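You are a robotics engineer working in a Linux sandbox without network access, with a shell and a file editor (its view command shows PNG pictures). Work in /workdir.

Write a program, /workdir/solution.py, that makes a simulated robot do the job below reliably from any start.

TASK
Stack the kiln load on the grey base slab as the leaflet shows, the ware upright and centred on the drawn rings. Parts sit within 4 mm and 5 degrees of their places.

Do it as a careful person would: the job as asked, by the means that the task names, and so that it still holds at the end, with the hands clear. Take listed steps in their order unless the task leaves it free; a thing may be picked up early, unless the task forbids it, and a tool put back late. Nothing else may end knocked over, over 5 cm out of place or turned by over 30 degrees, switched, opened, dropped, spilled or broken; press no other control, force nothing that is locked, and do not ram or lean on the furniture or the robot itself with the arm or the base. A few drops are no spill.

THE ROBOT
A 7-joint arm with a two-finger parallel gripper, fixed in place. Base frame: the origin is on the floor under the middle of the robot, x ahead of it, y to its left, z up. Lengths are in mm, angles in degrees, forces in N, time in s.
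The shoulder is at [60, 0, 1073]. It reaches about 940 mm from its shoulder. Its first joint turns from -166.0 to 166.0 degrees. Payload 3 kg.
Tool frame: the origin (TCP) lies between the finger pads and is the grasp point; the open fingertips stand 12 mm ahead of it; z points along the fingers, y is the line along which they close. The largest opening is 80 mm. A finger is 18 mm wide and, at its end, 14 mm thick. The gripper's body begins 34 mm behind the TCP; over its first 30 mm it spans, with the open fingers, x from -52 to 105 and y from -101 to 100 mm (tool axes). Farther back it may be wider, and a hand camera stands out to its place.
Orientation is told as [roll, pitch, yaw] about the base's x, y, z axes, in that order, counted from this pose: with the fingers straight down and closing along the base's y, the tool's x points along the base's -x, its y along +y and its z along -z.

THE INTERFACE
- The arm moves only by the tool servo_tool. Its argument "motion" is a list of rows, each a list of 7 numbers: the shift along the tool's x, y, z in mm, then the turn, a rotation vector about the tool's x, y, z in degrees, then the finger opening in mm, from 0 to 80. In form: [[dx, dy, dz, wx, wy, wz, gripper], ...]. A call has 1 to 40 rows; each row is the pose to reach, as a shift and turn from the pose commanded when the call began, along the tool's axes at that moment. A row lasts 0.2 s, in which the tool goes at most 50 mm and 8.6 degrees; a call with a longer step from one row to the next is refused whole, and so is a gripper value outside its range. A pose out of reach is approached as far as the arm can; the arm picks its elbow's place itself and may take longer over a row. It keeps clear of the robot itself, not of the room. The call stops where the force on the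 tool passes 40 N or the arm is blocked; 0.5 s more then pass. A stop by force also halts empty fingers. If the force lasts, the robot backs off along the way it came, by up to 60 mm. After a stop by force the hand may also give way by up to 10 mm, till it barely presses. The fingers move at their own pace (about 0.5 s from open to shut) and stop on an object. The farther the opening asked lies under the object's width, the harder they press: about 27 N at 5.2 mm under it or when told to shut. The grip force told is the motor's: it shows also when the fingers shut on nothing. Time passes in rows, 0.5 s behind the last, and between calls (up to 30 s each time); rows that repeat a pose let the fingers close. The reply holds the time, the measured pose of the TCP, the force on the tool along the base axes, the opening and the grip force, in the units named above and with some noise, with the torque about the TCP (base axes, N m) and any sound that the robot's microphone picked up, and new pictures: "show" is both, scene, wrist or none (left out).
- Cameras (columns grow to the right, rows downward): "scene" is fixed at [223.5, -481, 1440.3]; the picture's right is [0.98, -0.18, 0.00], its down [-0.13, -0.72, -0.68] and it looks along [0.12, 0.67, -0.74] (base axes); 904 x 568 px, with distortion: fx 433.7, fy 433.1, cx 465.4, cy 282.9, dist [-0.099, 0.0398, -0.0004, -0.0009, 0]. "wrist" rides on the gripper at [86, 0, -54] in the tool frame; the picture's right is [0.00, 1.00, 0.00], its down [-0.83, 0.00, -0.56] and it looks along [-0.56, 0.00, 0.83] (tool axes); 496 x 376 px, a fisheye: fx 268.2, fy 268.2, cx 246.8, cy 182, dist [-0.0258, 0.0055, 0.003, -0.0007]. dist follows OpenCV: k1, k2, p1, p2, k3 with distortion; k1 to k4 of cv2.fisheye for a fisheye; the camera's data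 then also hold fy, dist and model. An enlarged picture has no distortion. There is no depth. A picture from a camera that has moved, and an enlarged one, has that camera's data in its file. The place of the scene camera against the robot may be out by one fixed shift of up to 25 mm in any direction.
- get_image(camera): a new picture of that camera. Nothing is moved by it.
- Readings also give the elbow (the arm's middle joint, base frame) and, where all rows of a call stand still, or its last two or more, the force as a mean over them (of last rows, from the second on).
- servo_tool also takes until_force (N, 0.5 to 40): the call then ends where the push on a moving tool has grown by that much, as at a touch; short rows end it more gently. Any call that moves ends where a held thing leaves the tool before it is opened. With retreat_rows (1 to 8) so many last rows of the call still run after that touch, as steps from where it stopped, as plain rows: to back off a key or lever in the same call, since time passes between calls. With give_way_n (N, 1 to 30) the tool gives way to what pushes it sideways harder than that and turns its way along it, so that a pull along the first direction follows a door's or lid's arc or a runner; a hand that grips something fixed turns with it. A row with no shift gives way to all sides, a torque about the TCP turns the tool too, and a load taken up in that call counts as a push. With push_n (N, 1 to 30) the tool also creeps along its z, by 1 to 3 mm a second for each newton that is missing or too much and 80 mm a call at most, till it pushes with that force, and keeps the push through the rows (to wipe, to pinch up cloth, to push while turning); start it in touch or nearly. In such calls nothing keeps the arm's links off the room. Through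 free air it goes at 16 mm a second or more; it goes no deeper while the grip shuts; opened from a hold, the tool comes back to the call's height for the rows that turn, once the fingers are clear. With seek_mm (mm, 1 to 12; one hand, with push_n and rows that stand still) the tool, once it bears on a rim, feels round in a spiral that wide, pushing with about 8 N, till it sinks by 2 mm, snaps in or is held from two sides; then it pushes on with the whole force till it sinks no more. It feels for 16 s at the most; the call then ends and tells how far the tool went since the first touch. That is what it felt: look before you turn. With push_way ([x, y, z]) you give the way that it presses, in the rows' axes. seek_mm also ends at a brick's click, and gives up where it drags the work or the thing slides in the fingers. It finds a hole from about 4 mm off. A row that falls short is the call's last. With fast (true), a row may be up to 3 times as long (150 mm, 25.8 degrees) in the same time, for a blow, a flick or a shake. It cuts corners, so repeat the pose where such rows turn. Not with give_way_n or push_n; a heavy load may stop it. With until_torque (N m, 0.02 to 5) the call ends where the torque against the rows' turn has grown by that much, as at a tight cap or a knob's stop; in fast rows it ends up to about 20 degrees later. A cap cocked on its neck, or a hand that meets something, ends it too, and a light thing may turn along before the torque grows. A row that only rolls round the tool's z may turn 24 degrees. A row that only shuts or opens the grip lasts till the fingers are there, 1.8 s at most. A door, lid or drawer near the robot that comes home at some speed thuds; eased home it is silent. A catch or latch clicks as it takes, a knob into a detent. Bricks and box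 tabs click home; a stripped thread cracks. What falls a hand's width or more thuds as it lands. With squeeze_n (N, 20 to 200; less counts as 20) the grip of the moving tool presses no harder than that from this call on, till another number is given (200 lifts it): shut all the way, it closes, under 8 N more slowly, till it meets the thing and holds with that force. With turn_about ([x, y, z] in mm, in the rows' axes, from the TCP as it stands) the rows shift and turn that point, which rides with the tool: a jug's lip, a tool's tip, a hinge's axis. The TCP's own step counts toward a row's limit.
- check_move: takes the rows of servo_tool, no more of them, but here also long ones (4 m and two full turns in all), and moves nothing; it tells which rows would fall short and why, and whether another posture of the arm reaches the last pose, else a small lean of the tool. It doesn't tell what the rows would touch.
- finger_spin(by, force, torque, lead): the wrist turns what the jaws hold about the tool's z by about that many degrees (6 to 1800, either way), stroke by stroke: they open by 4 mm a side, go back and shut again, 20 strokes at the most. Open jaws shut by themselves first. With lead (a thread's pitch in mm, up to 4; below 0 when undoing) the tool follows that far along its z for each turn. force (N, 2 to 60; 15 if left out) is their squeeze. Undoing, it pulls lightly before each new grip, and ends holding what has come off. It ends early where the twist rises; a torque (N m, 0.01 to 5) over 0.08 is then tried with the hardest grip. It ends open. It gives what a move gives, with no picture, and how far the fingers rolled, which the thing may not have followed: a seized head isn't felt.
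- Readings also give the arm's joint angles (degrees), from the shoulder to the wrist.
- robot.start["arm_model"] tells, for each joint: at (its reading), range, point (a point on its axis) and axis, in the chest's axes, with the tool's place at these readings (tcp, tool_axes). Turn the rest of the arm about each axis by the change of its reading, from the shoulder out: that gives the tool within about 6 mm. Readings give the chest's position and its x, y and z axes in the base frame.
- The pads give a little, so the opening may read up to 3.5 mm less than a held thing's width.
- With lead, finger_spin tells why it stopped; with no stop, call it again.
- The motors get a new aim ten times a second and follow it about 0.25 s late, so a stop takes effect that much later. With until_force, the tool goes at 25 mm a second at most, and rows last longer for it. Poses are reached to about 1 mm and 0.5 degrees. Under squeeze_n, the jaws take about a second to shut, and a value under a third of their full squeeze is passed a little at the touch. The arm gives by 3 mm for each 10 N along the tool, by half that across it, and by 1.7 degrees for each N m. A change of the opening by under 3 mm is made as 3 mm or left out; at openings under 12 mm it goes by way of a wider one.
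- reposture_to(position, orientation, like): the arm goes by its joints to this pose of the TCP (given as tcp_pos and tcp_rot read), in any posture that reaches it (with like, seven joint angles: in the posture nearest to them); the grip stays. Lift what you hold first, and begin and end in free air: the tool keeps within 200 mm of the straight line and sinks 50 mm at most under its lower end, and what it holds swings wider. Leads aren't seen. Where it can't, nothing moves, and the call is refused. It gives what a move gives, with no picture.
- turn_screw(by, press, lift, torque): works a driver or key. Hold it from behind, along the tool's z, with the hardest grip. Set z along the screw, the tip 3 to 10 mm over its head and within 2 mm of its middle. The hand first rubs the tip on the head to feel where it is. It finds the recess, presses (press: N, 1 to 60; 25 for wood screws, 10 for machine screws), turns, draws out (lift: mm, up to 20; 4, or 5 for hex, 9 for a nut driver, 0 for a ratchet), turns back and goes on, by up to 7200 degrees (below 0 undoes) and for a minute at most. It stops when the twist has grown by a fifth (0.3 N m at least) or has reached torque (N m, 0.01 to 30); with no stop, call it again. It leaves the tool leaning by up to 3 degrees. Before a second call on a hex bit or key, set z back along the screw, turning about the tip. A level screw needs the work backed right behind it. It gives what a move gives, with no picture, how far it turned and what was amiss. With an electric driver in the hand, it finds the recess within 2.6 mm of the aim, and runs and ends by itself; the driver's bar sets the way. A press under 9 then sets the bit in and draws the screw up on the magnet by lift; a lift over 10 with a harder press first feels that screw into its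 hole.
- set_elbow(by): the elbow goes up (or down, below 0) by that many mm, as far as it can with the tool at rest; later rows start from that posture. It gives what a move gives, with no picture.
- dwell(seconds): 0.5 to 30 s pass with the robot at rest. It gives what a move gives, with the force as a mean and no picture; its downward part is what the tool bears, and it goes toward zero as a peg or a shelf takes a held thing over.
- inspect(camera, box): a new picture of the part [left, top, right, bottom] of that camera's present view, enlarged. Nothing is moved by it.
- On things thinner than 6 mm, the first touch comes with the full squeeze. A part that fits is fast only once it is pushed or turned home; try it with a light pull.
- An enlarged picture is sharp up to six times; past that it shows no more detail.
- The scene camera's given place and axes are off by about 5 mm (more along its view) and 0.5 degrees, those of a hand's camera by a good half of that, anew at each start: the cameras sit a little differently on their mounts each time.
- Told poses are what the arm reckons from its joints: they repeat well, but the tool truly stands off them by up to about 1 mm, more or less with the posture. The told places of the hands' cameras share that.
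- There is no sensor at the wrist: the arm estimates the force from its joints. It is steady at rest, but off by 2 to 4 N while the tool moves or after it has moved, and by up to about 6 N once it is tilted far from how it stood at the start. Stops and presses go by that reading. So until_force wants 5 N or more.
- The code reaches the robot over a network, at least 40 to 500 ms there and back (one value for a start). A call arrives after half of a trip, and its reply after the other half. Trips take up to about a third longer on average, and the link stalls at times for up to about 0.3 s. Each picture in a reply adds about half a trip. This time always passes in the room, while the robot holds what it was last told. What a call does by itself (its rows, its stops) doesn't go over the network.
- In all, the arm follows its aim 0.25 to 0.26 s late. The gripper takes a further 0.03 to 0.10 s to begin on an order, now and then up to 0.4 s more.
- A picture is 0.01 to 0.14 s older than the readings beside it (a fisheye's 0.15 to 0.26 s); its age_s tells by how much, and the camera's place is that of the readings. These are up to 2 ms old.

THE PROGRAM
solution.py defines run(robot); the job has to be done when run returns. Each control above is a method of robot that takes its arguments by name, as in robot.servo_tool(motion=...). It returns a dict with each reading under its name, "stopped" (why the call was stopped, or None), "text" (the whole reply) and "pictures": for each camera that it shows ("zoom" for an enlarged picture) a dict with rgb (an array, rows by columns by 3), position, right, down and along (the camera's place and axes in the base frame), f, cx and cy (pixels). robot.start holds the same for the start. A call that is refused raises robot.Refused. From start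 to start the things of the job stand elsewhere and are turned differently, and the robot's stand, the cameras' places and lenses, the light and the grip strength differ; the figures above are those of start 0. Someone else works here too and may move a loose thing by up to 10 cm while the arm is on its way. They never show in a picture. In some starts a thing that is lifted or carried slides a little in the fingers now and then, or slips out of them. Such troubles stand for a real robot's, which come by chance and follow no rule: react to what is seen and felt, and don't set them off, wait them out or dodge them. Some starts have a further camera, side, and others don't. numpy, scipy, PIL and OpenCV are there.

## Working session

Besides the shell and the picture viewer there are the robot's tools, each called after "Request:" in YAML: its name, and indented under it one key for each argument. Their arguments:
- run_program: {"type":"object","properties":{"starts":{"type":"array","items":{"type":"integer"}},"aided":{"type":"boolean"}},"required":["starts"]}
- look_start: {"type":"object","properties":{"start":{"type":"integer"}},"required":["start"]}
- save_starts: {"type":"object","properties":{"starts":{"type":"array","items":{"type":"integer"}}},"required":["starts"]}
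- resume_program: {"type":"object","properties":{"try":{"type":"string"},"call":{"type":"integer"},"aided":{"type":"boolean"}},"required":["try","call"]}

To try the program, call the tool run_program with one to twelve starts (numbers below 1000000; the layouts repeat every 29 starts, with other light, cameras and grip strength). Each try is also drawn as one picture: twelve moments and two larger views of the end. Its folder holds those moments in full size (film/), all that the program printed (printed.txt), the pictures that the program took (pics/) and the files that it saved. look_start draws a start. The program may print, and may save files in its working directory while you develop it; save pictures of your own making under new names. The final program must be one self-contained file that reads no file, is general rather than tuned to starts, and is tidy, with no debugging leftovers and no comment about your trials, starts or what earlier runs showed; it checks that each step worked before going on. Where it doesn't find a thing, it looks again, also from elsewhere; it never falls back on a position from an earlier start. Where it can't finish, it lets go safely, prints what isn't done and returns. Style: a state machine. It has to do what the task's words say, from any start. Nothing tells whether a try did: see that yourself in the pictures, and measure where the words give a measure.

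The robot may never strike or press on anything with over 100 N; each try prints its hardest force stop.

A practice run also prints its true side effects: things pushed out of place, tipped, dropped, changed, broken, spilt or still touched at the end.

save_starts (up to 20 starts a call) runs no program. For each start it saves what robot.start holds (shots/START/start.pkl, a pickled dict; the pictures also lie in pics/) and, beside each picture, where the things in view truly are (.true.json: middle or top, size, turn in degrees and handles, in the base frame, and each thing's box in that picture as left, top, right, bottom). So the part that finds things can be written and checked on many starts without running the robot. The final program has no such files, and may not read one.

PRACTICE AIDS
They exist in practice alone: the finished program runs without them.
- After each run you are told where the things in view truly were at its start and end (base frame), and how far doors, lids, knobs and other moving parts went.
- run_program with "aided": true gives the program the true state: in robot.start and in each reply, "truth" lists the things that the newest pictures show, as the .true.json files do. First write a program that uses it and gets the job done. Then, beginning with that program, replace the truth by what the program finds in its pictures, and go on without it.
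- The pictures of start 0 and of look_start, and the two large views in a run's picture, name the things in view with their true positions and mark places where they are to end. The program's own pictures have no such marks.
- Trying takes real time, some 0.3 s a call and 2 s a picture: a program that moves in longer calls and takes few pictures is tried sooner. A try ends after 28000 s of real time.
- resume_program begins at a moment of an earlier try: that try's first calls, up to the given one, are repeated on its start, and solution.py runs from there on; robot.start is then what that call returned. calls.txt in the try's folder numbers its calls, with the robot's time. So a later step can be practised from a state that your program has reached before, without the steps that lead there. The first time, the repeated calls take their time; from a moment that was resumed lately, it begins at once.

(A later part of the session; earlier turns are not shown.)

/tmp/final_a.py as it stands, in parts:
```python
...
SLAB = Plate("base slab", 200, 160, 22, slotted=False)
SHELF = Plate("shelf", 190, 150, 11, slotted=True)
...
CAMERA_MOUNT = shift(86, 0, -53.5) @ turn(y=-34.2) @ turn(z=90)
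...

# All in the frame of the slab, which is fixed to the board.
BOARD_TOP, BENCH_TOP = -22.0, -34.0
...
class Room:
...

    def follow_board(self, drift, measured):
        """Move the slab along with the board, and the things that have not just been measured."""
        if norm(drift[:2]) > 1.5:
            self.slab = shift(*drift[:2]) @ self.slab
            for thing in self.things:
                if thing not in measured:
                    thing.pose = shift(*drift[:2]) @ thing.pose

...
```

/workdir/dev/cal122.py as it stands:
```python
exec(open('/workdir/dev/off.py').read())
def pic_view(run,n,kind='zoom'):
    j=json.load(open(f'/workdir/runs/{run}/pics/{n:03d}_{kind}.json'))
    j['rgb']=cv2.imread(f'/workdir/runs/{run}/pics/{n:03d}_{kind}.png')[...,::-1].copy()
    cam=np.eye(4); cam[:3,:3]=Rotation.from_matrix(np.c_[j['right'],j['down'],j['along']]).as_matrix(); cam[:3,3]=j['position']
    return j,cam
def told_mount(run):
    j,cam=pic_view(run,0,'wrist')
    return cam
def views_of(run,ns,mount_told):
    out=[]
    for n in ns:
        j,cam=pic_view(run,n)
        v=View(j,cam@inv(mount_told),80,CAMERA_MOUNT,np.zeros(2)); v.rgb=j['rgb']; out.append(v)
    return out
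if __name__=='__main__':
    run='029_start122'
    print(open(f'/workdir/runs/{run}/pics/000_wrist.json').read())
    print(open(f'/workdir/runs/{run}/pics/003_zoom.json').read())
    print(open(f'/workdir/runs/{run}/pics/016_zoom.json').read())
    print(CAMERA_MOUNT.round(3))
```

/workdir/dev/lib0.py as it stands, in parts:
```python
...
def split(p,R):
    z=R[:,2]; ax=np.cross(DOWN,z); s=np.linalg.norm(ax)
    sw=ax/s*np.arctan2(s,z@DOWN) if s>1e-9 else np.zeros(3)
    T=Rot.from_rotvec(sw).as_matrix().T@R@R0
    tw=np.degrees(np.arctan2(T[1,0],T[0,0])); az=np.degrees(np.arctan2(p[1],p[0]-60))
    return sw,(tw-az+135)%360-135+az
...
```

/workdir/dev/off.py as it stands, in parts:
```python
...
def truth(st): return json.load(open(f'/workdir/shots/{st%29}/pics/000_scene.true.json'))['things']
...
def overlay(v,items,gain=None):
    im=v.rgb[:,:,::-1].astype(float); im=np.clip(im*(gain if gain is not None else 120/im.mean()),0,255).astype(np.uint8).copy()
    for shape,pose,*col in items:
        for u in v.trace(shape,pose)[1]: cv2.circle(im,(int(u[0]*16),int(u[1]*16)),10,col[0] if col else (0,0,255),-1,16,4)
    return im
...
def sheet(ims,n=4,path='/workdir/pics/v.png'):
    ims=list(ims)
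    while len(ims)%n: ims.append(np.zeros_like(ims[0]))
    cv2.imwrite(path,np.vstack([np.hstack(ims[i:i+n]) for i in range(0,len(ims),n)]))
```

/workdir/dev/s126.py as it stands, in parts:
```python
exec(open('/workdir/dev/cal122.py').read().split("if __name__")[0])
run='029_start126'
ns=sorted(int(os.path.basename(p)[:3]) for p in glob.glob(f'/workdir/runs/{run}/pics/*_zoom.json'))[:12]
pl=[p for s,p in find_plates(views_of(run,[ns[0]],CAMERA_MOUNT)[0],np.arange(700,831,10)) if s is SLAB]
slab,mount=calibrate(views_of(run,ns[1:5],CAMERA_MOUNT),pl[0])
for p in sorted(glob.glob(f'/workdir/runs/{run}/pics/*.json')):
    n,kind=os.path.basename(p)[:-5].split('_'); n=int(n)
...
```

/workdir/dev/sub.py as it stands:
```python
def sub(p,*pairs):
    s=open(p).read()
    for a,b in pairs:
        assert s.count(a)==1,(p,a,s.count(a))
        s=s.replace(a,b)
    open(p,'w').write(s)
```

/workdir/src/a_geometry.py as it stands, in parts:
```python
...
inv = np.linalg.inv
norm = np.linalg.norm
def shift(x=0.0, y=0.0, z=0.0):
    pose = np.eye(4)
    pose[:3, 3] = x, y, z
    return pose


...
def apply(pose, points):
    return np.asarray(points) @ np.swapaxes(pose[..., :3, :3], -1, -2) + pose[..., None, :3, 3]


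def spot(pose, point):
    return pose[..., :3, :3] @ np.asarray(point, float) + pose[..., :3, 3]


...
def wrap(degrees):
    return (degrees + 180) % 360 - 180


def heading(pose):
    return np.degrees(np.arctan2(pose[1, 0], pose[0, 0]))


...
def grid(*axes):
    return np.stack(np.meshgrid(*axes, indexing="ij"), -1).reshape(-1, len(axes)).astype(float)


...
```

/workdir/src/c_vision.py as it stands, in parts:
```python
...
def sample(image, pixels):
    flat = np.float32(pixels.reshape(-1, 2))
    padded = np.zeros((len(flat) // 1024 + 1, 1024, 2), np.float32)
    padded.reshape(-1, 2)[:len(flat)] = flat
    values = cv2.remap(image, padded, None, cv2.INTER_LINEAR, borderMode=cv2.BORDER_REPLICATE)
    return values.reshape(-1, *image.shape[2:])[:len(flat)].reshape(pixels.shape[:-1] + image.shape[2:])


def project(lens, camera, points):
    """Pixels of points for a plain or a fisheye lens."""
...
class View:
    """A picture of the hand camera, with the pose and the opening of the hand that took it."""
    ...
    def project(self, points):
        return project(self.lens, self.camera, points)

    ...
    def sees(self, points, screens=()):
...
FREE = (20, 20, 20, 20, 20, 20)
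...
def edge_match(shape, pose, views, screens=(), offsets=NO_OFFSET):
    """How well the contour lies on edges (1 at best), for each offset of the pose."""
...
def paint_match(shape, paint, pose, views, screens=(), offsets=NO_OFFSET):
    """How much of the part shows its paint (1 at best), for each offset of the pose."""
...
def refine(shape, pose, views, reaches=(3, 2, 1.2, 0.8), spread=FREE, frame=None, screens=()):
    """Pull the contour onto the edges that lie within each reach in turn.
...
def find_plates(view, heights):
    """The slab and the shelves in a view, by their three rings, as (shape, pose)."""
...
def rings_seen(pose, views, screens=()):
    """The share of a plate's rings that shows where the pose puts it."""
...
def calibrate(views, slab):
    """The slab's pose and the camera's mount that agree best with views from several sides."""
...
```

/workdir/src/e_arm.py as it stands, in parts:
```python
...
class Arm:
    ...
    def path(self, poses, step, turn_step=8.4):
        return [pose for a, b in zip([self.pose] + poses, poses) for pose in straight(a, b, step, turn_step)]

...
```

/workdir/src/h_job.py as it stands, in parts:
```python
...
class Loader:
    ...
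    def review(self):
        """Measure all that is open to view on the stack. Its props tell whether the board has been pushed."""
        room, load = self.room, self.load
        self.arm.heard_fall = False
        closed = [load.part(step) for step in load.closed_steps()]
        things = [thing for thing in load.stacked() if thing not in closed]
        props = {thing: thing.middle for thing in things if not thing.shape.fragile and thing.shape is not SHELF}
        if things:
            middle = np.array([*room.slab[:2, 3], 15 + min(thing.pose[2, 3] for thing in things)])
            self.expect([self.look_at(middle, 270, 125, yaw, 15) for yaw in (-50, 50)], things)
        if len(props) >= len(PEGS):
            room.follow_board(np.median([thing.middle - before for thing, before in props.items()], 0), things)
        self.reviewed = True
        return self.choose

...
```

View /workdir/pics/v.png

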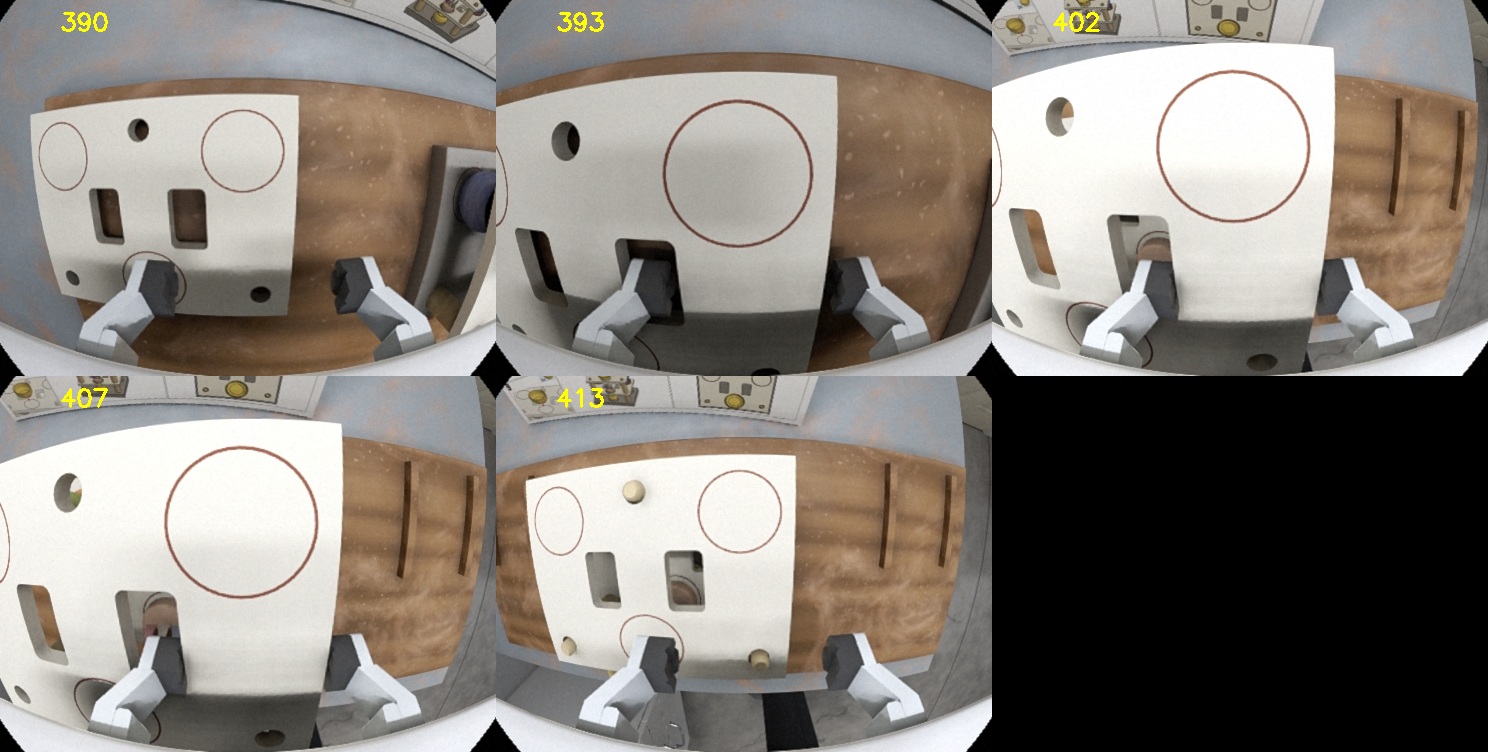

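```bash
cd /workdir && python3 - <<'E'
exec(open('dev/sub.py').read())
sub('src/f_room.py',('# All in the frame of the slab, which is fixed to the board.','# All in the frame of the slab, which lies on the board.'),
('''    def follow_board(self, drift, measured):
        """Move the slab along with the board, and the things that have not just been measured."""''','''    def follow_drift(self, drift, measured):
        """Shift the slab, and with it the things that have not just been measured."""'''))
sub('src/h_job.py',('room.follow_board(','room.follow_drift('),('Its props tell whether the board has been pushed.','Its props tell whether the slab has been pushed.'))
E
dev/build.sh final && awk 'length>120' solution.py | wc -l && cp solution.py /tmp/final_b.py && diff /tmp/final_a.py /tmp/final_b.py | grep -c '^[<>]'
```

```text
1829 solution.py
0
36
```

Request:
run_program:
  starts: [205,207,208,210,211,212,214,215,216,217]

```text
start 205: the program ran to its end; ended at 629 s after 400 calls; force stops 0; side effects: none; picture: runs/030_start205/film.png
truly, at the start (base frame, mm): short kiln prop middle [-5.0, 701.0, 777.0], turned 7.0 degrees; short kiln prop middle [114.0, 607.0, 777.0], turned -99.0 degrees; short kiln prop middle [54.0, 647.0, 777.0], turned -125.0 degrees; slotted kiln shelf middle [145.0, 845.0, 763.0], turned -45.0 degrees; tall kiln prop middle [518.0, 305.0, 789.0], turned -35.0 degrees; tall kiln prop middle [485.0, 223.0, 789.0], turned -48.0 degrees; tall kiln prop middle [490.0, 166.0, 789.0], turned -85.0 degrees; slotted kiln shelf middle [590.0, 400.0, 763.0], turned -45.0 degrees; unfired pinch pot middle [85.0, 704.0, 759.0], turned 28.0 degrees; unfired pinch pot middle [-12.0, 792.0, 760.0], turned 138.0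 degrees; unfired pinch pot middle [283.0, 764.0, 759.0], turned -45.0 degrees; drip saucer middle [207.0, 507.0, 748.0], turned 97.0 degrees; unfired beaker middle [419.0, 440.0, 771.0], turned 69.0 degrees; drip saucer middle [248.0, 426.0, 748.0], turned -143.0 degrees; unfired beaker middle [515.0, 526.0, 771.0], turned -115.0 degrees; cone pack middle [384.0, 245.0, 762.0], turned -85.0 degrees
truly, at the end (base frame, mm): short kiln prop middle [254.0, 615.0, 799.0], turned -114.0 degrees; slotted kiln shelf middle [346.0, 601.0, 905.0], turned -45.0 degrees; tall kiln prop middle [253.0, 614.0, 872.0], turned 0.0 degrees; tall kiln prop middle [386.0, 640.0, 872.0], turned -13.0 degrees; tall kiln prop middle [360.0, 509.0, 872.0], turned -50.0 degrees; slotted kiln shelf middle [347.0, 601.0, 819.0], turned -45.0 degrees; unfired pinch pot middle [331.0, 674.0, 781.0], turned 13.0 degrees; drip saucer middle [331.0, 675.0, 831.0], turned 93.0 degrees; unfired beaker middle [332.0, 674.0, 859.0], turned 94.0 degrees; drip saucer middle [421.0, 588.0, 831.0], turned -148.0 degrees; unfired beaker middle [420.0, 587.0, 859.0], turned -50.0 degrees; cone pack middle [314.0, 568.0, 850.0], turned -45.0 degrees; unfired salt dish middle [313.0, 568.0, 923.0], turned -60.0 degrees; base slab middle [346.0, 601.0, 757.0], turned -45.0 degrees; kiln stack board middle [315.0, 569.0, 744.0], turned -45.0 degrees
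The kiln load is stacked.

start 207: the program ran to its end; ended at 743 s after 463 calls; force stops 0; side effects: none; picture: runs/030_start207/film.png
truly, at the start (base frame, mm): short kiln prop middle [-7.0, 711.0, 777.0], turned -21.0 degrees; short kiln prop middle [26.0, 647.0, 777.0], turned 103.0 degrees; short kiln prop middle [59.0, 575.0, 777.0], turned 62.0 degrees; slotted kiln shelf middle [145.0, 774.0, 763.0], turned -45.0 degrees; tall kiln prop middle [223.0, 424.0, 789.0], turned 16.0 degrees; tall kiln prop middle [453.0, 170.0, 789.0], turned 47.0 degrees; tall kiln prop middle [438.0, 338.0, 789.0], turned -141.0 degrees; slotted kiln shelf middle [590.0, 329.0, 763.0], turned -45.0 degrees; unfired pinch pot middle [-70.0, 627.0, 752.0], turned 163.0 degrees; unfired pinch pot middle [115.0, 558.0, 760.0], turned -137.0 degrees; unfired pinch pot middle [267.0, 694.0, 759.0], turned -4.0 degrees; drip saucer middle [281.0, 305.0, 748.0], turned -143.0 degrees; unfired beaker middle [483.0, 104.0, 771.0], turned -79.0 degrees; drip saucer middle [201.0, 364.0, 745.0], turned -136.0 degrees; unfired beaker middle [359.0, 342.0, 771.0], turned -33.0 degrees; cone pack middle [316.0, 241.0, 761.0], turned -41.0 degrees
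truly, at the end (base frame, mm): slotted kiln shelf middle [346.0, 530.0, 905.0], turned -45.0 degrees; tall kiln prop middle [254.0, 545.0, 872.0], turned 22.0 degrees; tall kiln prop middle [386.0, 570.0, 872.0], turned 82.0 degrees; tall kiln prop middle [361.0, 437.0, 872.0], turned -126.0 degrees; slotted kiln shelf middle [347.0, 530.0, 819.0], turned -45.0 degrees; drip saucer middle [331.0, 604.0, 831.0], turned -118.0 degrees; unfired beaker middle [331.0, 603.0, 859.0], turned -24.0 degrees; drip saucer middle [421.0, 515.0, 831.0], turned -178.0 degrees; cone pack middle [314.0, 497.0, 850.0], turned -44.0 degrees; unfired salt dish middle [313.0, 497.0, 923.0], turned -57.0 degrees; base slab middle [346.0, 530.0, 757.0], turned -45.0 degrees; kiln stack board middle [315.0, 499.0, 744.0], turned -45.0 degrees
grip: the arm stopped short (stopped in row 4: the held thing left the tool; the commanded pose is now the measured one)
grip: the arm stopped short (stopped in row 4: the held thing left the tool; the commanded pose is now the measured one)
grip: the arm stopped short (stopped in row 4: the held thing left the tool; the commanded pose is now the measured one)
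The kiln load is stacked.

start 208: the program ran to its end; ended at 637 s after 397 calls; force stops 0; side effects: none; picture: runs/030_start208/film.png
truly, at the start (base frame, mm): short kiln prop middle [489.0, 526.0, 777.0], turned 29.0 degrees; short kiln prop middle [424.0, 426.0, 777.0], turned -146.0 degrees; short kiln prop middle [379.0, 508.0, 777.0], turned -177.0 degrees; slotted kiln shelf middle [600.0, 445.0, 763.0], turned -90.0 degrees; tall kiln prop middle [375.0, 86.0, 789.0], turned -174.0 degrees; tall kiln prop middle [631.0, -57.0, 789.0], turned -58.0 degrees; tall kiln prop middle [460.0, 25.0, 789.0], turned -148.0 degrees; slotted kiln shelf middle [600.0, -185.0, 763.0], turned -90.0 degrees; unfired pinch pot middle [555.0, 290.0, 759.0], turned -90.0 degrees; unfired pinch pot middle [466.0, 327.0, 760.0], turned 66.0 degrees; unfired pinch pot middle [640.0, 290.0, 759.0], turned -90.0 degrees; drip saucer middle [374.0, 29.0, 748.0], turned -100.0 degrees; unfired beaker middle [555.0, -30.0, 771.0], turned -90.0 degrees; drip saucer middle [407.0, -144.0, 748.0], turned 166.0 degrees; unfired beaker middle [407.0, -50.0, 771.0], turned -95.0 degrees; cone pack middle [422.0, -227.0, 767.0], turned 42.0 degrees
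truly, at the end (base frame, mm): short kiln prop middle [514.0, 55.0, 799.0], turned 174.0 degrees; slotted kiln shelf middle [570.0, 130.0, 819.0], turned -90.0 degrees; tall kiln prop middle [514.0, 56.0, 872.0], turned 176.0 degrees; tall kiln prop middle [514.0, 205.0, 872.0], turned -29.0 degrees; tall kiln prop middle [626.0, 130.0, 872.0], turned -139.0 degrees; slotted kiln shelf middle [570.0, 130.0, 905.0], turned -90.0 degrees; unfired pinch pot middle [613.0, 67.0, 782.0], turned 37.0 degrees; drip saucer middle [612.0, 67.0, 831.0], turned -130.0 degrees; unfired beaker middle [612.0, 193.0, 859.0], turned -70.0 degrees; drip saucer middle [612.0, 193.0, 831.0], turned -155.0 degrees; unfired beaker middle [612.0, 67.0, 859.0], turned -75.0 degrees; cone pack middle [523.0, 130.0, 850.0], turned -89.0 degrees; unfired salt dish middle [522.0, 132.0, 923.0], turned 3.0 degrees; base slab middle [570.0, 130.0, 757.0], turned -90.0 degrees; kiln stack board middle [525.0, 130.0, 744.0], turned -90.0 degrees
grip: the arm stopped short (stopped in row 4: the held thing left the tool; the commanded pose is now the measured one)
The kiln load is stacked.

start 210: the program ran to its end; ended at 713 s after 428 calls; force stops 0; side effects: none; picture: runs/030_start210/film.png
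truly, at the start (base frame, mm): short kiln prop middle [83.0, 639.0, 777.0], turned 11.0 degrees; short kiln prop middle [84.0, 732.0, 777.0], turned 131.0 degrees; short kiln prop middle [-36.0, 702.0, 777.0], turned 93.0 degrees; slotted kiln shelf middle [145.0, 845.0, 763.0], turned -45.0 degrees; tall kiln prop middle [286.0, 380.0, 789.0], turned -95.0 degrees; tall kiln prop middle [461.0, 225.0, 789.0], turned 118.0 degrees; tall kiln prop middle [557.0, 233.0, 789.0], turned 23.0 degrees; slotted kiln shelf middle [590.0, 400.0, 763.0], turned -45.0 degrees; unfired pinch pot middle [216.0, 690.0, 759.0], turned 38.0 degrees; unfired pinch pot middle [30.0, 776.0, 760.0], turned 83.0 degrees; unfired pinch pot middle [313.0, 775.0, 759.0], turned -65.0 degrees; drip saucer middle [181.0, 474.0, 748.0], turned 27.0 degrees; unfired beaker middle [349.0, 415.0, 771.0], turned -124.0 degrees; drip saucer middle [525.0, 542.0, 748.0], turned -78.0 degrees; unfired beaker middle [436.0, 497.0, 771.0], turned -43.0 degrees; cone pack middle [348.0, 313.0, 767.0], turned 59.0 degrees
truly, at the end (base frame, mm): short kiln prop middle [255.0, 616.0, 799.0], turned -4.0 degrees; slotted kiln shelf middle [347.0, 602.0, 905.0], turned -45.0 degrees; tall kiln prop middle [387.0, 641.0, 872.0], turned -91.0 degrees; tall kiln prop middle [254.0, 616.0, 872.0], turned 163.0 degrees; tall kiln prop middle [361.0, 509.0, 872.0], turned 57.0 degrees; slotted kiln shelf middle [347.0, 602.0, 819.0], turned -45.0 degrees; unfired pinch pot middle [330.0, 675.0, 781.0], turned 54.0 degrees; drip saucer middle [420.0, 588.0, 831.0], turned 12.0 degrees; unfired beaker middle [332.0, 676.0, 859.0], turned -109.0 degrees; drip saucer middle [331.0, 675.0, 831.0], turned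 -32.0 degrees; unfired beaker middle [420.0, 587.0, 859.0], turned -28.0 degrees; cone pack middle [314.0, 568.0, 850.0], turned -45.0 degrees; unfired salt dish middle [312.0, 569.0, 923.0], turned 10.0 degrees; base slab middle [346.0, 601.0, 757.0], turned -45.0 degrees; kiln stack board middle [315.0, 569.0, 744.0], turned -45.0 degrees
measure_slab: the slab does not show clearly
carry: the cone pack has slid in the fingers
The kiln load is stacked.

start 211: the program ran to its end; ended at 623 s after 373 calls; force stops 0; side effects: none; picture: runs/030_start211/film.png
truly, at the start (base frame, mm): short kiln prop middle [476.0, 582.0, 777.0], turned -129.0 degrees; short kiln prop middle [467.0, 297.0, 777.0], turned -70.0 degrees; short kiln prop middle [496.0, 474.0, 777.0], turned -57.0 degrees; slotted kiln shelf middle [700.0, 495.0, 763.0], turned -90.0 degrees; tall kiln prop middle [552.0, 25.0, 789.0], turned 134.0 degrees; tall kiln prop middle [467.0, -189.0, 789.0], turned 38.0 degrees; tall kiln prop middle [526.0, -180.0, 789.0], turned 13.0 degrees; slotted kiln shelf middle [700.0, -135.0, 763.0], turned -90.0 degrees; unfired pinch pot middle [545.0, 595.0, 759.0], turned -21.0 degrees; unfired pinch pot middle [575.0, 474.0, 760.0], turned -127.0 degrees; unfired pinch pot middle [740.0, 340.0, 759.0], turned -90.0 degrees; drip saucer middle [491.0, 222.0, 748.0], turned -42.0 degrees; unfired beaker middle [655.0, 20.0, 771.0], turned -90.0 degrees; drip saucer middle [501.0, 123.0, 748.0], turned -31.0 degrees; unfired beaker middle [740.0, 20.0, 771.0], turned -90.0 degrees; cone pack middle [470.0, -86.0, 767.0], turned 126.0 degrees
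truly, at the end (base frame, mm): short kiln prop middle [614.0, 255.0, 799.0], turned -81.0 degrees; short kiln prop middle [614.0, 105.0, 799.0], turned -97.0 degrees; slotted kiln shelf middle [670.0, 180.0, 905.0], turned -90.0 degrees; tall kiln prop middle [614.0, 255.0, 872.0], turned 154.0 degrees; tall kiln prop middle [726.0, 181.0, 872.0], turned 77.0 degrees; tall kiln prop middle [614.0, 105.0, 872.0], turned 43.0 degrees; slotted kiln shelf middle [669.0, 180.0, 819.0], turned -90.0 degrees; unfired pinch pot middle [712.0, 243.0, 781.0], turned -51.0 degrees; unfired pinch pot middle [713.0, 118.0, 782.0], turned -157.0 degrees; unfired pinch pot middle [623.0, 181.0, 781.0], turned -60.0 degrees; drip saucer middle [711.0, 117.0, 831.0], turned -62.0 degrees; unfired beaker middle [711.0, 243.0, 859.0], turned -70.0 degrees; drip saucer middle [711.0, 243.0, 831.0], turned -31.0 degrees; unfired beaker middle [710.0, 117.0, 859.0], turned -30.0 degrees; cone pack middle [623.0, 180.0, 850.0], turned -89.0 degrees; unfired salt dish middle [623.0, 180.0, 923.0], turned 0.0 degrees
approach: a pot is not where it was
The kiln load is stacked.

start 212: the program ran to its end; ended at 796 s after 560 calls; force stops 0; side effects: none; picture: runs/030_start212/film.png
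truly, at the start (base frame, mm): short kiln prop middle [433.0, 544.0, 777.0], turned 25.0 degrees; short kiln prop middle [456.0, 319.0, 777.0], turned -141.0 degrees; short kiln prop middle [364.0, 552.0, 777.0], turned -29.0 degrees; slotted kiln shelf middle [600.0, 495.0, 763.0], turned -90.0 degrees; tall kiln prop middle [435.0, 78.0, 789.0], turned 123.0 degrees; tall kiln prop middle [390.0, -155.0, 789.0], turned 13.0 degrees; tall kiln prop middle [381.0, -91.0, 789.0], turned -93.0 degrees; slotted kiln shelf middle [600.0, -135.0, 763.0], turned -90.0 degrees; unfired pinch pot middle [555.0, 340.0, 759.0], turned -90.0 degrees; unfired pinch pot middle [459.0, 375.0, 760.0], turned -2.0 degrees; unfired pinch pot middle [640.0, 340.0, 759.0], turned -90.0 degrees; drip saucer middle [371.0, 285.0, 748.0], turned -57.0 degrees; unfired beaker middle [483.0, -92.0, 771.0], turned -116.0 degrees; drip saucer middle [366.0, 99.0, 748.0], turned -72.0 degrees; unfired beaker middle [640.0, 20.0, 771.0], turned -90.0 degrees; cone pack middle [365.0, -36.0, 767.0], turned -106.0 degrees
truly, at the end (base frame, mm): short kiln prop middle [515.0, 255.0, 799.0], turned -59.0 degrees; slotted kiln shelf middle [570.0, 180.0, 819.0], turned -90.0 degrees; tall kiln prop middle [515.0, 256.0, 872.0], turned 142.0 degrees; tall kiln prop middle [626.0, 181.0, 872.0], turned 53.0 degrees; tall kiln prop middle [514.0, 105.0, 872.0], turned -63.0 degrees; slotted kiln shelf middle [570.0, 180.0, 905.0], turned -90.0 degrees; unfired pinch pot middle [612.0, 244.0, 781.0], turned -80.0 degrees; drip saucer middle [612.0, 244.0, 831.0], turned -77.0 degrees; unfired beaker middle [611.0, 244.0, 859.0], turned -76.0 degrees; drip saucer middle [612.0, 118.0, 831.0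], turned -82.0 degrees; unfired beaker middle [611.0, 117.0, 859.0], turned -110.0 degrees; cone pack middle [523.0, 180.0, 850.0], turned -88.0 degrees; unfired salt dish middle [524.0, 180.0, 923.0], turned -69.0 degrees; base slab middle [570.0, 180.0, 757.0], turned -90.0 degrees; kiln stack board middle [525.0, 180.0, 744.0], turned -90.0 degrees; kiln stack leaflet middle [819.0, 169.0, 863.0], turned -87.0 degrees
grip: a shelf is not where it was
grip: a shelf is not where it was
grip: a shelf is not where it was
grip: a shelf is not where it was
grip: a shelf is not where it was
grip: a shelf is not where it was
The kiln load is stacked.

start 214: the program ran to its end; ended at 643 s after 380 calls; force stops 0; side effects: none; picture: runs/030_start214/film.png
truly, at the start (base frame, mm): short kiln prop middle [305.0, 543.0, 777.0], turned -88.0 degrees; short kiln prop middle [126.0, 725.0, 777.0], turned 120.0 degrees; short kiln prop middle [55.0, 832.0, 777.0], turned -78.0 degrees; slotted kiln shelf middle [216.0, 845.0, 763.0], turned -45.0 degrees; tall kiln prop middle [545.0, 535.0, 789.0], turned 71.0 degrees; tall kiln prop middle [478.0, 264.0, 789.0], turned -19.0 degrees; tall kiln prop middle [519.0, 208.0, 789.0], turned 54.0 degrees; slotted kiln shelf middle [661.0, 400.0, 763.0], turned -45.0 degrees; unfired pinch pot middle [293.0, 704.0, 759.0], turned -45.0 degrees; unfired pinch pot middle [246.0, 627.0, 760.0], turned -133.0 degrees; unfired pinch pot middle [88.0, 671.0, 759.0], turned 38.0 degrees; drip saucer middle [19.0, 705.0, 748.0], turned -113.0 degrees; unfired beaker middle [520.0, 477.0, 771.0], turned -45.0 degrees; drip saucer middle [288.0, 448.0, 748.0], turned -69.0 degrees; unfired beaker middle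 [419.0, 336.0, 771.0], turned -174.0 degrees; cone pack middle [394.0, 404.0, 767.0], turned 46.0 degrees
truly, at the end (base frame, mm): slotted kiln shelf middle [417.0, 600.0, 905.0], turned -45.0 degrees; tall kiln prop middle [431.0, 509.0, 872.0], turned 76.0 degrees; tall kiln prop middle [457.0, 640.0, 872.0], turned 1.0 degrees; tall kiln prop middle [325.0, 615.0, 872.0], turned 98.0 degrees; slotted kiln shelf middle [418.0, 601.0, 819.0], turned -45.0 degrees; drip saucer middle [402.0, 676.0, 831.0], turned -148.0 degrees; unfired beaker middle [403.0, 675.0, 859.0], turned -30.0 degrees; drip saucer middle [492.0, 586.0, 831.0], turned -74.0 degrees; cone pack middle [383.0, 569.0, 850.0], turned -45.0 degrees; unfired salt dish middle [384.0, 568.0, 923.0], turned -65.0 degrees; base slab middle [417.0, 601.0, 757.0], turned -45.0 degrees; kiln stack board middle [385.0, 569.0, 744.0], turned -45.0 degrees
approach: a pot is not where it was
The kiln load is stacked.

start 215: the program ran to its end; ended at 806 s after 407 calls; force stops 0; side effects: none; picture: runs/030_start215/film.png
truly, at the start (base frame, mm): short kiln prop middle [587.0, 410.0, 777.0], turned 85.0 degrees; short kiln prop middle [606.0, 333.0, 777.0], turned -66.0 degrees; short kiln prop middle [586.0, 498.0, 777.0], turned 32.0 degrees; slotted kiln shelf middle [750.0, 445.0, 763.0], turned -90.0 degrees; tall kiln prop middle [541.0, -198.0, 789.0], turned 167.0 degrees; tall kiln prop middle [514.0, -240.0, 789.0], turned -11.0 degrees; tall kiln prop middle [603.0, -172.0, 789.0], turned 2.0 degrees; slotted kiln shelf middle [750.0, -185.0, 763.0], turned -90.0 degrees; unfired pinch pot middle [518.0, 358.0, 759.0], turned -169.0 degrees;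 unfired pinch pot middle [496.0, -30.0, 752.0], turned 12.0 degrees; unfired pinch pot middle [512.0, 467.0, 759.0], turned 106.0 degrees; drip saucer middle [526.0, -109.0, 748.0], turned 64.0 degrees; unfired beaker middle [592.0, 50.0, 771.0], turned 67.0 degrees; drip saucer middle [581.0, 131.0, 748.0], turned -60.0 degrees; unfired beaker middle [790.0, -30.0, 771.0], turned -90.0 degrees; cone pack middle [617.0, -77.0, 767.0], turned -177.0 degrees
truly, at the end (base frame, mm): short kiln prop middle [665.0, 206.0, 799.0], turned 65.0 degrees; short kiln prop middle [776.0, 130.0, 799.0], turned -84.0 degrees; short kiln prop middle [665.0, 56.0, 799.0], turned -8.0 degrees; slotted kiln shelf middle [721.0, 131.0, 905.0], turned -90.0 degrees; tall kiln prop middle [666.0, 205.0, 872.0], turned -154.0 degrees; tall kiln prop middle [776.0, 130.0, 872.0], turned 180.0 degrees; tall kiln prop middle [665.0, 55.0, 872.0], turned 22.0 degrees; slotted kiln shelf middle [721.0, 130.0, 819.0], turned -91.0 degrees; unfired pinch pot middle [762.0, 193.0, 781.0], turned 165.0 degrees; unfired pinch pot middle [673.0, 131.0, 781.0], turned 75.0 degrees; drip saucer middle [762.0, 193.0, 831.0], turned 63.0 degrees; unfired beaker middle [763.0, 193.0, 859.0], turned 36.0 degrees; drip saucer middle [761.0, 66.0, 831.0], turned 9.0 degrees; cone pack middle [673.0, 130.0, 850.0], turned -89.0 degrees; unfired salt dish middle [674.0, 131.0, 923.0], turned -32.0 degrees; base slab middle [720.0, 130.0, 757.0], turned -90.0 degrees
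check: a tall prop is not where it was
The kiln load is stacked.

start 216: the program ran to its end; ended at 684 s after 385 calls; force stops 0; side effects: none; picture: runs/030_start216/film.png
truly, at the start (base frame, mm): short kiln prop middle [488.0, 537.0, 777.0], turned 143.0 degrees; short kiln prop middle [420.0, 449.0, 777.0], turned -80.0 degrees; short kiln prop middle [535.0, 359.0, 777.0], turned -174.0 degrees; slotted kiln shelf middle [650.0, 545.0, 763.0], turned -90.0 degrees; tall kiln prop middle [505.0, -187.0, 789.0], turned 94.0 degrees; tall kiln prop middle [431.0, -116.0, 789.0], turned 170.0 degrees; tall kiln prop middle [476.0, -98.0, 789.0], turned 114.0 degrees; slotted kiln shelf middle [650.0, -85.0, 763.0], turned -90.0 degrees; unfired pinch pot middle [686.0, 389.0, 759.0], turned 154.0 degrees; unfired pinch pot middle [432.0, 594.0, 760.0], turned -172.0 degrees; unfired pinch pot middle [499.0, 429.0, 759.0], turned -91.0 degrees; drip saucer middle [499.0, 262.0, 748.0], turned -78.0 degrees; unfired beaker middle [454.0, 117.0, 771.0], turned -2.0 degrees; drip saucer middle [444.0, 194.0, 748.0], turned 85.0 degrees; unfired beaker middle [435.0, -1.0, 771.0], turned -119.0 degrees; cone pack middle [612.0, 88.0, 767.0], turned -37.0 degrees
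truly, at the end (base frame, mm): short kiln prop middle [564.0, 305.0, 799.0], turned 123.0 degrees; short kiln prop middle [564.0, 156.0, 799.0], turned 166.0 degrees; slotted kiln shelf middle [620.0, 230.0, 905.0], turned -90.0 degrees; tall kiln prop middle [563.0, 306.0, 872.0], turned 144.0 degrees; tall kiln prop middle [676.0, 231.0, 872.0], turned -150.0 degrees; tall kiln prop middle [564.0, 155.0, 872.0], turned 144.0 degrees; slotted kiln shelf middle [620.0, 231.0, 819.0], turned -90.0 degrees; unfired pinch pot middle [663.0, 293.0, 781.0], turned 134.0 degrees; unfired pinch pot middle [662.0, 168.0, 782.0], turned 152.0 degrees; unfired pinch pot middle [573.0, 230.0, 781.0], turned -110.0 degrees; drip saucer middle [662.0, 168.0, 831.0], turned -28.0 degrees; unfired beaker middle [661.0, 293.0, 859.0], turned 9.0 degrees; drip saucer middle [661.0, 294.0, 831.0], turned 86.0 degrees; unfired beaker middle [661.0, 167.0, 859.0], turned -98.0 degrees; cone pack middle [572.0, 230.0, 850.0], turned -91.0 degrees; unfired salt dish middle [573.0, 232.0, 923.0], turned 149.0 degrees
carry: the arm stopped short (stopped in row 7: the held thing left the tool; the commanded pose is now the measured one)
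The kiln load is stacked.

start 217: the program ran to its end; ended at 780 s after 435 calls; force stops 0; side effects: none; picture: runs/030_start217/film.png
truly, at the start (base frame, mm): short kiln prop middle [124.0, 564.0, 777.0], turned 101.0 degrees; short kiln prop middle [112.0, 656.0, 777.0], turned -161.0 degrees; short kiln prop middle [172.0, 549.0, 777.0], turned -42.0 degrees; slotted kiln shelf middle [145.0, 774.0, 763.0], turned -45.0 degrees; tall kiln prop middle [518.0, 523.0, 789.0], turned -130.0 degrees; tall kiln prop middle [457.0, 207.0, 789.0], turned -156.0 degrees; tall kiln prop middle [502.0, 158.0, 789.0], turned 137.0 degrees; slotted kiln shelf middle [590.0, 329.0, 763.0], turned -45.0 degrees; unfired pinch pot middle [27.0, 719.0, 759.0], turned -171.0 degrees; unfired pinch pot middle [45.0, 546.0, 760.0], turned 106.0 degrees; unfired pinch pot middle [397.0, 366.0, 759.0], turned 134.0 degrees; drip saucer middle [372.0, 201.0, 747.0], turned -29.0 degrees; unfired beaker middle [218.0, 433.0, 771.0], turned -36.0 degrees; drip saucer middle [237.0, 350.0, 748.0], turned -115.0 degrees; unfired beaker middle [489.0, 470.0, 771.0], turned -166.0 degrees; cone pack middle [348.0, 324.0, 767.0], turned -34.0 degrees
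truly, at the end (base frame, mm): slotted kiln shelf middle [346.0, 531.0, 905.0], turned -45.0 degrees; tall kiln prop middle [359.0, 438.0, 872.0], turned -125.0 degrees; tall kiln prop middle [386.0, 571.0, 872.0], turned -121.0 degrees; tall kiln prop middle [253.0, 544.0, 872.0], turned -168.0 degrees; slotted kiln shelf middle [347.0, 531.0, 819.0], turned -45.0 degrees; drip saucer middle [420.0, 516.0, 831.0], turned -47.0 degrees; unfired beaker middle [331.0, 605.0, 859.0], turned -41.0 degrees; drip saucer middle [331.0, 605.0, 831.0], turned -75.0 degrees; unfired beaker middle [421.0, 517.0, 859.0], turned 175.0 degrees; cone pack middle [313.0, 496.0, 850.0], turned -45.0 degrees; unfired salt dish middle [314.0, 498.0, 923.0], turned -63.0 degrees; base slab middle [346.0, 530.0, 757.0], turned -45.0 degrees; kiln stack board middle [315.0, 499.0, 744.0], turned -45.0 degrees
carry: the arm stopped short (out of reach)
carry: the arm stopped short (out of reach)
carry: the arm stopped short (out of reach)
carry: the arm stopped short (out of reach)
grip: the arm stopped short (stopped in row 4: the held thing left the tool; the commanded pose is now the measured one)
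The kiln load is stacked.
```

```bash
cd /workdir && cat > dev/s212.py <<'E'
exec(open('/workdir/dev/cal122.py').read().split("if __name__")[0])
def cal(run,skip=0):
    ns=sorted(int(os.path.basename(p)[:3]) for p in glob.glob(f'/workdir/runs/{run}/pics/*_zoom.json'))[skip:skip+12]
    for k,n in enumerate(ns):
        pl=[p for s,p in find_plates(views_of(run,[n],CAMERA_MOUNT)[0],np.arange(700,831,10)) if s is SLAB]
        if pl: break
    vs=views_of(run,ns[k+1:k+5],CAMERA_MOUNT)
    r=calibrate(vs,pl[0])
    if r is None: print('calibration fails',ns[k],pl[0][:3,3].round(1),heading(pl[0]),ns[k+1:k+5]); return None
    slab,mount=r
    top=apply(slab,grid(np.arange(-90,91,15),np.arange(-70,71,14),[0]))
    return slab,mount,np.median(np.vstack([sample(v.colours,v.project(top[v.sees(top)])) for v in vs]),0)[1:]
def pics(run,mount,grey,gap=60):
    for p in sorted(glob.glob(f'/workdir/runs/{run}/pics/*.json')):
        n,kind=os.path.basename(p)[:-5].split('_'); n=int(n)
        if kind=='scene': continue
        j,cam=pic_view(run,n,kind); v=View(j,cam@inv(CAMERA_MOUNT),gap,mount,grey); v.rgb=j['rgb']; yield n,kind,v
if __name__=='__main__':
    print(cal('030_start210'))
    run='030_start212'; slab,mount,grey=cal(run); ims=[]
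    for n,kind,v in pics(run,mount,grey,43):
        for x in (-315,315):
            pose=slab@shift(x,30,0); pose[2,3]=slab[2,3]+0.5
            if kind=='wrist' and norm(v.tool[:2,3]-pose[:2,3])<80 and v.tool[2,3]<860:
                pose=refine(SHELF,pose,[v],(6,4,2,1),FREE)
                print(n,x,(v.tool[:3,3]-pose[:3,3]).round(0),'edge',edge_match(SHELF,pose,[v]).round(2),'paint',paint_match(SHELF,'grey',pose,[v]).round(2))
                im=overlay(v,[(SHELF,pose)],1); cv2.putText(im,str(n),(60,30),0,.8,(0,255,255),2); ims.append(cv2.resize(im,None,fx=.7,fy=.7))
    for n in (3,6,8): ims.append(cv2.resize(cv2.imread(sorted(glob.glob('/workdir/runs/030_start210/pics/*zoom.png'))[(3,6,8).index(n)]),ims[0].shape[1::-1]))
    sheet(ims[:5]+ims[-3:],4)
E
python3 dev/s212.py
```

```text
calibration fails 3 [460.5 575.3 783.5] -82.9218487170957 [6, 8, 11, 14]
None
174 -315 [-1.  0. 71.] edge [0.83] paint [1.]
177 -315 [-1.  1.  3.] edge [0.77] paint [1.]
387 315 [-0. -1. 73.] edge [0.8] paint [1.]
391 315 [-1. -0.  3.] edge [0.79] paint [0.19]
401 315 [ 1. -0. 73.] edge [0.83] paint [0.99]
404 315 [-0. -0.  3.] edge [0.78] paint [0.2]
415 315 [-0. 68. 73.] edge [0.77] paint [1.]
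418 315 [ 1. 68.  2.] edge [0.66] paint [0.37]
428 315 [ 1. 68. 72.] edge [0.78] paint [0.95]
431 315 [ 1. 68.  2.] edge [0.65] paint [0.36]
443 315 [  0. -68.  72.] edge [0.77] paint [1.]
446 315 [ -0. -68.   2.] edge [0.68] paint [0.58]
454 315 [  0. -67.  72.] edge [0.78] paint [1.]
458 315 [ -0. -68.   2.] edge [0.69] paint [0.56]
466 315 [-3.  0. 72.] edge [0.74] paint [1.]
469 315 [-2.  5. -7.] edge [0.16] paint [0.38]
```

View /workdir/pics/v.png

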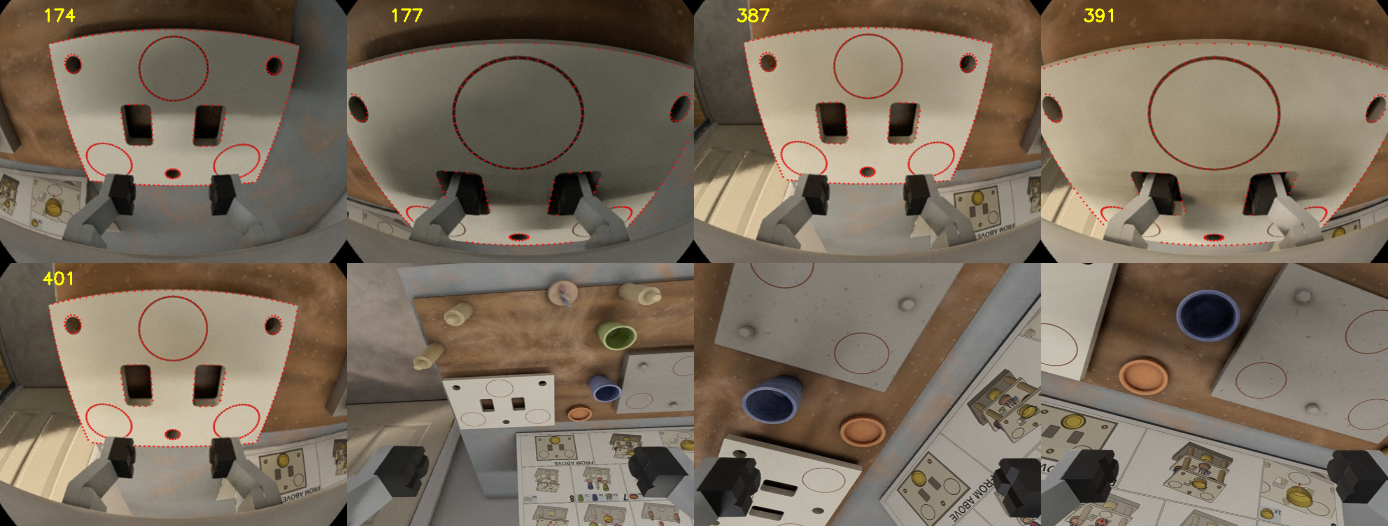

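```bash
cd /workdir && cat > dev/slabstat.py <<'E'
exec(open('/workdir/dev/cal122.py').read().split("if __name__")[0])
rows=[]
runs=sorted(os.path.basename(p) for pat in ('019','020','021','022','026','029','030') for p in glob.glob(f'/workdir/runs/{pat}_start*'))
for run in runs:
    st=int(run.split('start')[1])
    sh=[t for t in truth(st) if 'shelf' in t['name']] if 'name' in truth(st)[0] else None
    ns=sorted(int(os.path.basename(p)[:3]) for p in glob.glob(f'/workdir/runs/{run}/pics/*_zoom.json'))[:3]
    for n in ns:
        v=views_of(run,[n],CAMERA_MOUNT)[0]
        if v.eye[2]<1130: break
        for s,p in find_plates(v,np.arange(700,831,10)):
            if s is SLAB:
                good=min(abs(wrap(heading(p)+90)),abs(wrap(heading(p)+45)))<2 and abs(p[2,3]-763)<14
                rows.append((round(rings_seen(p,[v]),2),good,run[-8:],n,round(p[2,3]),round(heading(p))))
rows.sort()
print(len(rows),'false:',[r for r in rows if not r[1]]); print('true lowest:',[(float(r[0]),r[2]) for r in rows if r[1]][:12])
E
python3 dev/slabstat.py
```

```text
60 false: [(np.float64(0.43), np.False_, '_start75', 2, 735, -117), (np.float64(0.57), np.False_, 'start210', 3, 783, -83)]
true lowest: [(1.0, '0_start4'), (1.0, '1_start2'), (1.0, '1_start6'), (1.0, '2_start6'), (1.0, '6_start6'), (1.0, '9_start0'), (1.0, '9_start1'), (1.0, '9_start5'), (1.0, '_start10'), (1.0, '_start12'), (1.0, '_start14'), (1.0, '_start16')]
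```

```bash
cd /workdir && cat > dev/s217.py <<'E'
exec(open('/workdir/dev/s212.py').read().split("if __name__=='__main__':\n    print(cal")[0])
run=sys.argv[1]; slab,mount,grey=cal(run)
out=[]
for n,kind,v in pics(run,mount,grey):
    if kind=='wrist' and int(sys.argv[2])<=n<=int(sys.argv[3]):
        q=spot(inv(slab),v.tool[:3,3]); out.append(f'{n}:({q[0]:.0f},{q[1]:.0f},{q[2]:.0f})')
print(' '.join(out))
E
python3 dev/s217.py 030_start217 0 999; python3 - <<'E'
L=[l.split() for l in open('/workdir/runs/030_start217/calls.txt') if l[0].isdigit()]
print(''.join({'servo_tool':'s','get_image':'G','inspect':'Z','check_move':'c','set_elbow':'e','reposture_to':'R'}[l[3]] for l in L))
E
```

```text
0:(-203,-381,288) 1:(-203,-381,289) 41:(-255,-77,91) 45:(-254,-77,22) 54:(-0,55,63) 61:(-1,55,115) 64:(-181,-134,92) 68:(-181,-135,21) 75:(-75,-57,63) 82:(-75,-57,114) 87:(-137,-111,92) 90:(-136,-111,22) 97:(74,-56,62) 104:(75,-57,115) 107:(-358,-93,71) 111:(-359,-94,-0) 121:(-63,42,40) 128:(-64,41,93) 131:(-224,-202,68) 134:(-223,-203,-0) 142:(63,42,41) 149:(63,42,92) 152:(153,-80,70) 156:(153,-80,-0) 162:(0,-47,40) 169:(-0,-47,92) 177:(314,29,76) 180:(315,29,6) 187:(-0,-0,92) 193:(-0,0,134) 196:(307,-149,116) 200:(306,-151,46) 207:(-1,56,148) 214:(-0,56,201) 217:(374,-153,116) 220:(373,-154,46) 227:(-75,-56,148) 233:(-75,-56,200) 236:(128,114,117) 240:(128,115,46) 246:(75,-57,148) 253:(75,-57,201) 256:(51,-205,65) 259:(52,-204,-6) 267:(-63,43,96) 274:(-63,43,148) 285:(272,-232,64) 288:(254,-218,-5) 307:(324,-104,16) 315:(324,-105,68) 321:(318,-106,65) 324:(318,-106,-5) 330:(65,41,98) 336:(63,42,149) 340:(147,-146,67) 343:(147,-144,-3) 350:(-0,-47,100) 357:(0,-48,152) 365:(-21,-160,97) 368:(-21,-161,27) 376:(-63,42,134) 383:(-63,42,186) 390:(144,58,97) 393:(145,58,28) 411:(145,58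,98) 414:(146,58,27) 423:(63,42,133) 430:(62,42,186) 438:(-315,28,76) 441:(-315,29,6) 448:(-1,-0,178) 454:(-1,-1,220) 457:(-110,-169,69) 460:(-110,-170,-0) 466:(-1,-47,188) 474:(-0,-47,239)
GsZsZsZsZsZsZsZsZsZsZsZsZsZsZcsGssGssssssGsssssGcsGssGsssssGsssssGccsGssGsssssGsssssGcsGssGssssssssGsssssGcsGssGssssssGsssssGcsGssGsssssGsssssGsZsZcsGssGsssssGsssssGcsGssGssssssGsssssGcsGssGsssssGsssssGcsGssGsssssGsssssGcsGssGsssssssGsssssGcccccccccsGssGssssssssssssssssGsssssssGsRcsGssGsssssGsssssGcsGssGssssssGssssssGsZsZcsGssGsssssssGsssssGsZsZcsGssGsssssssZsZsZsZcsGssGsssssssGssssssGsZsZcseGssGsssssGsssssGcsGssGsssssGssssssGsZsZs
```

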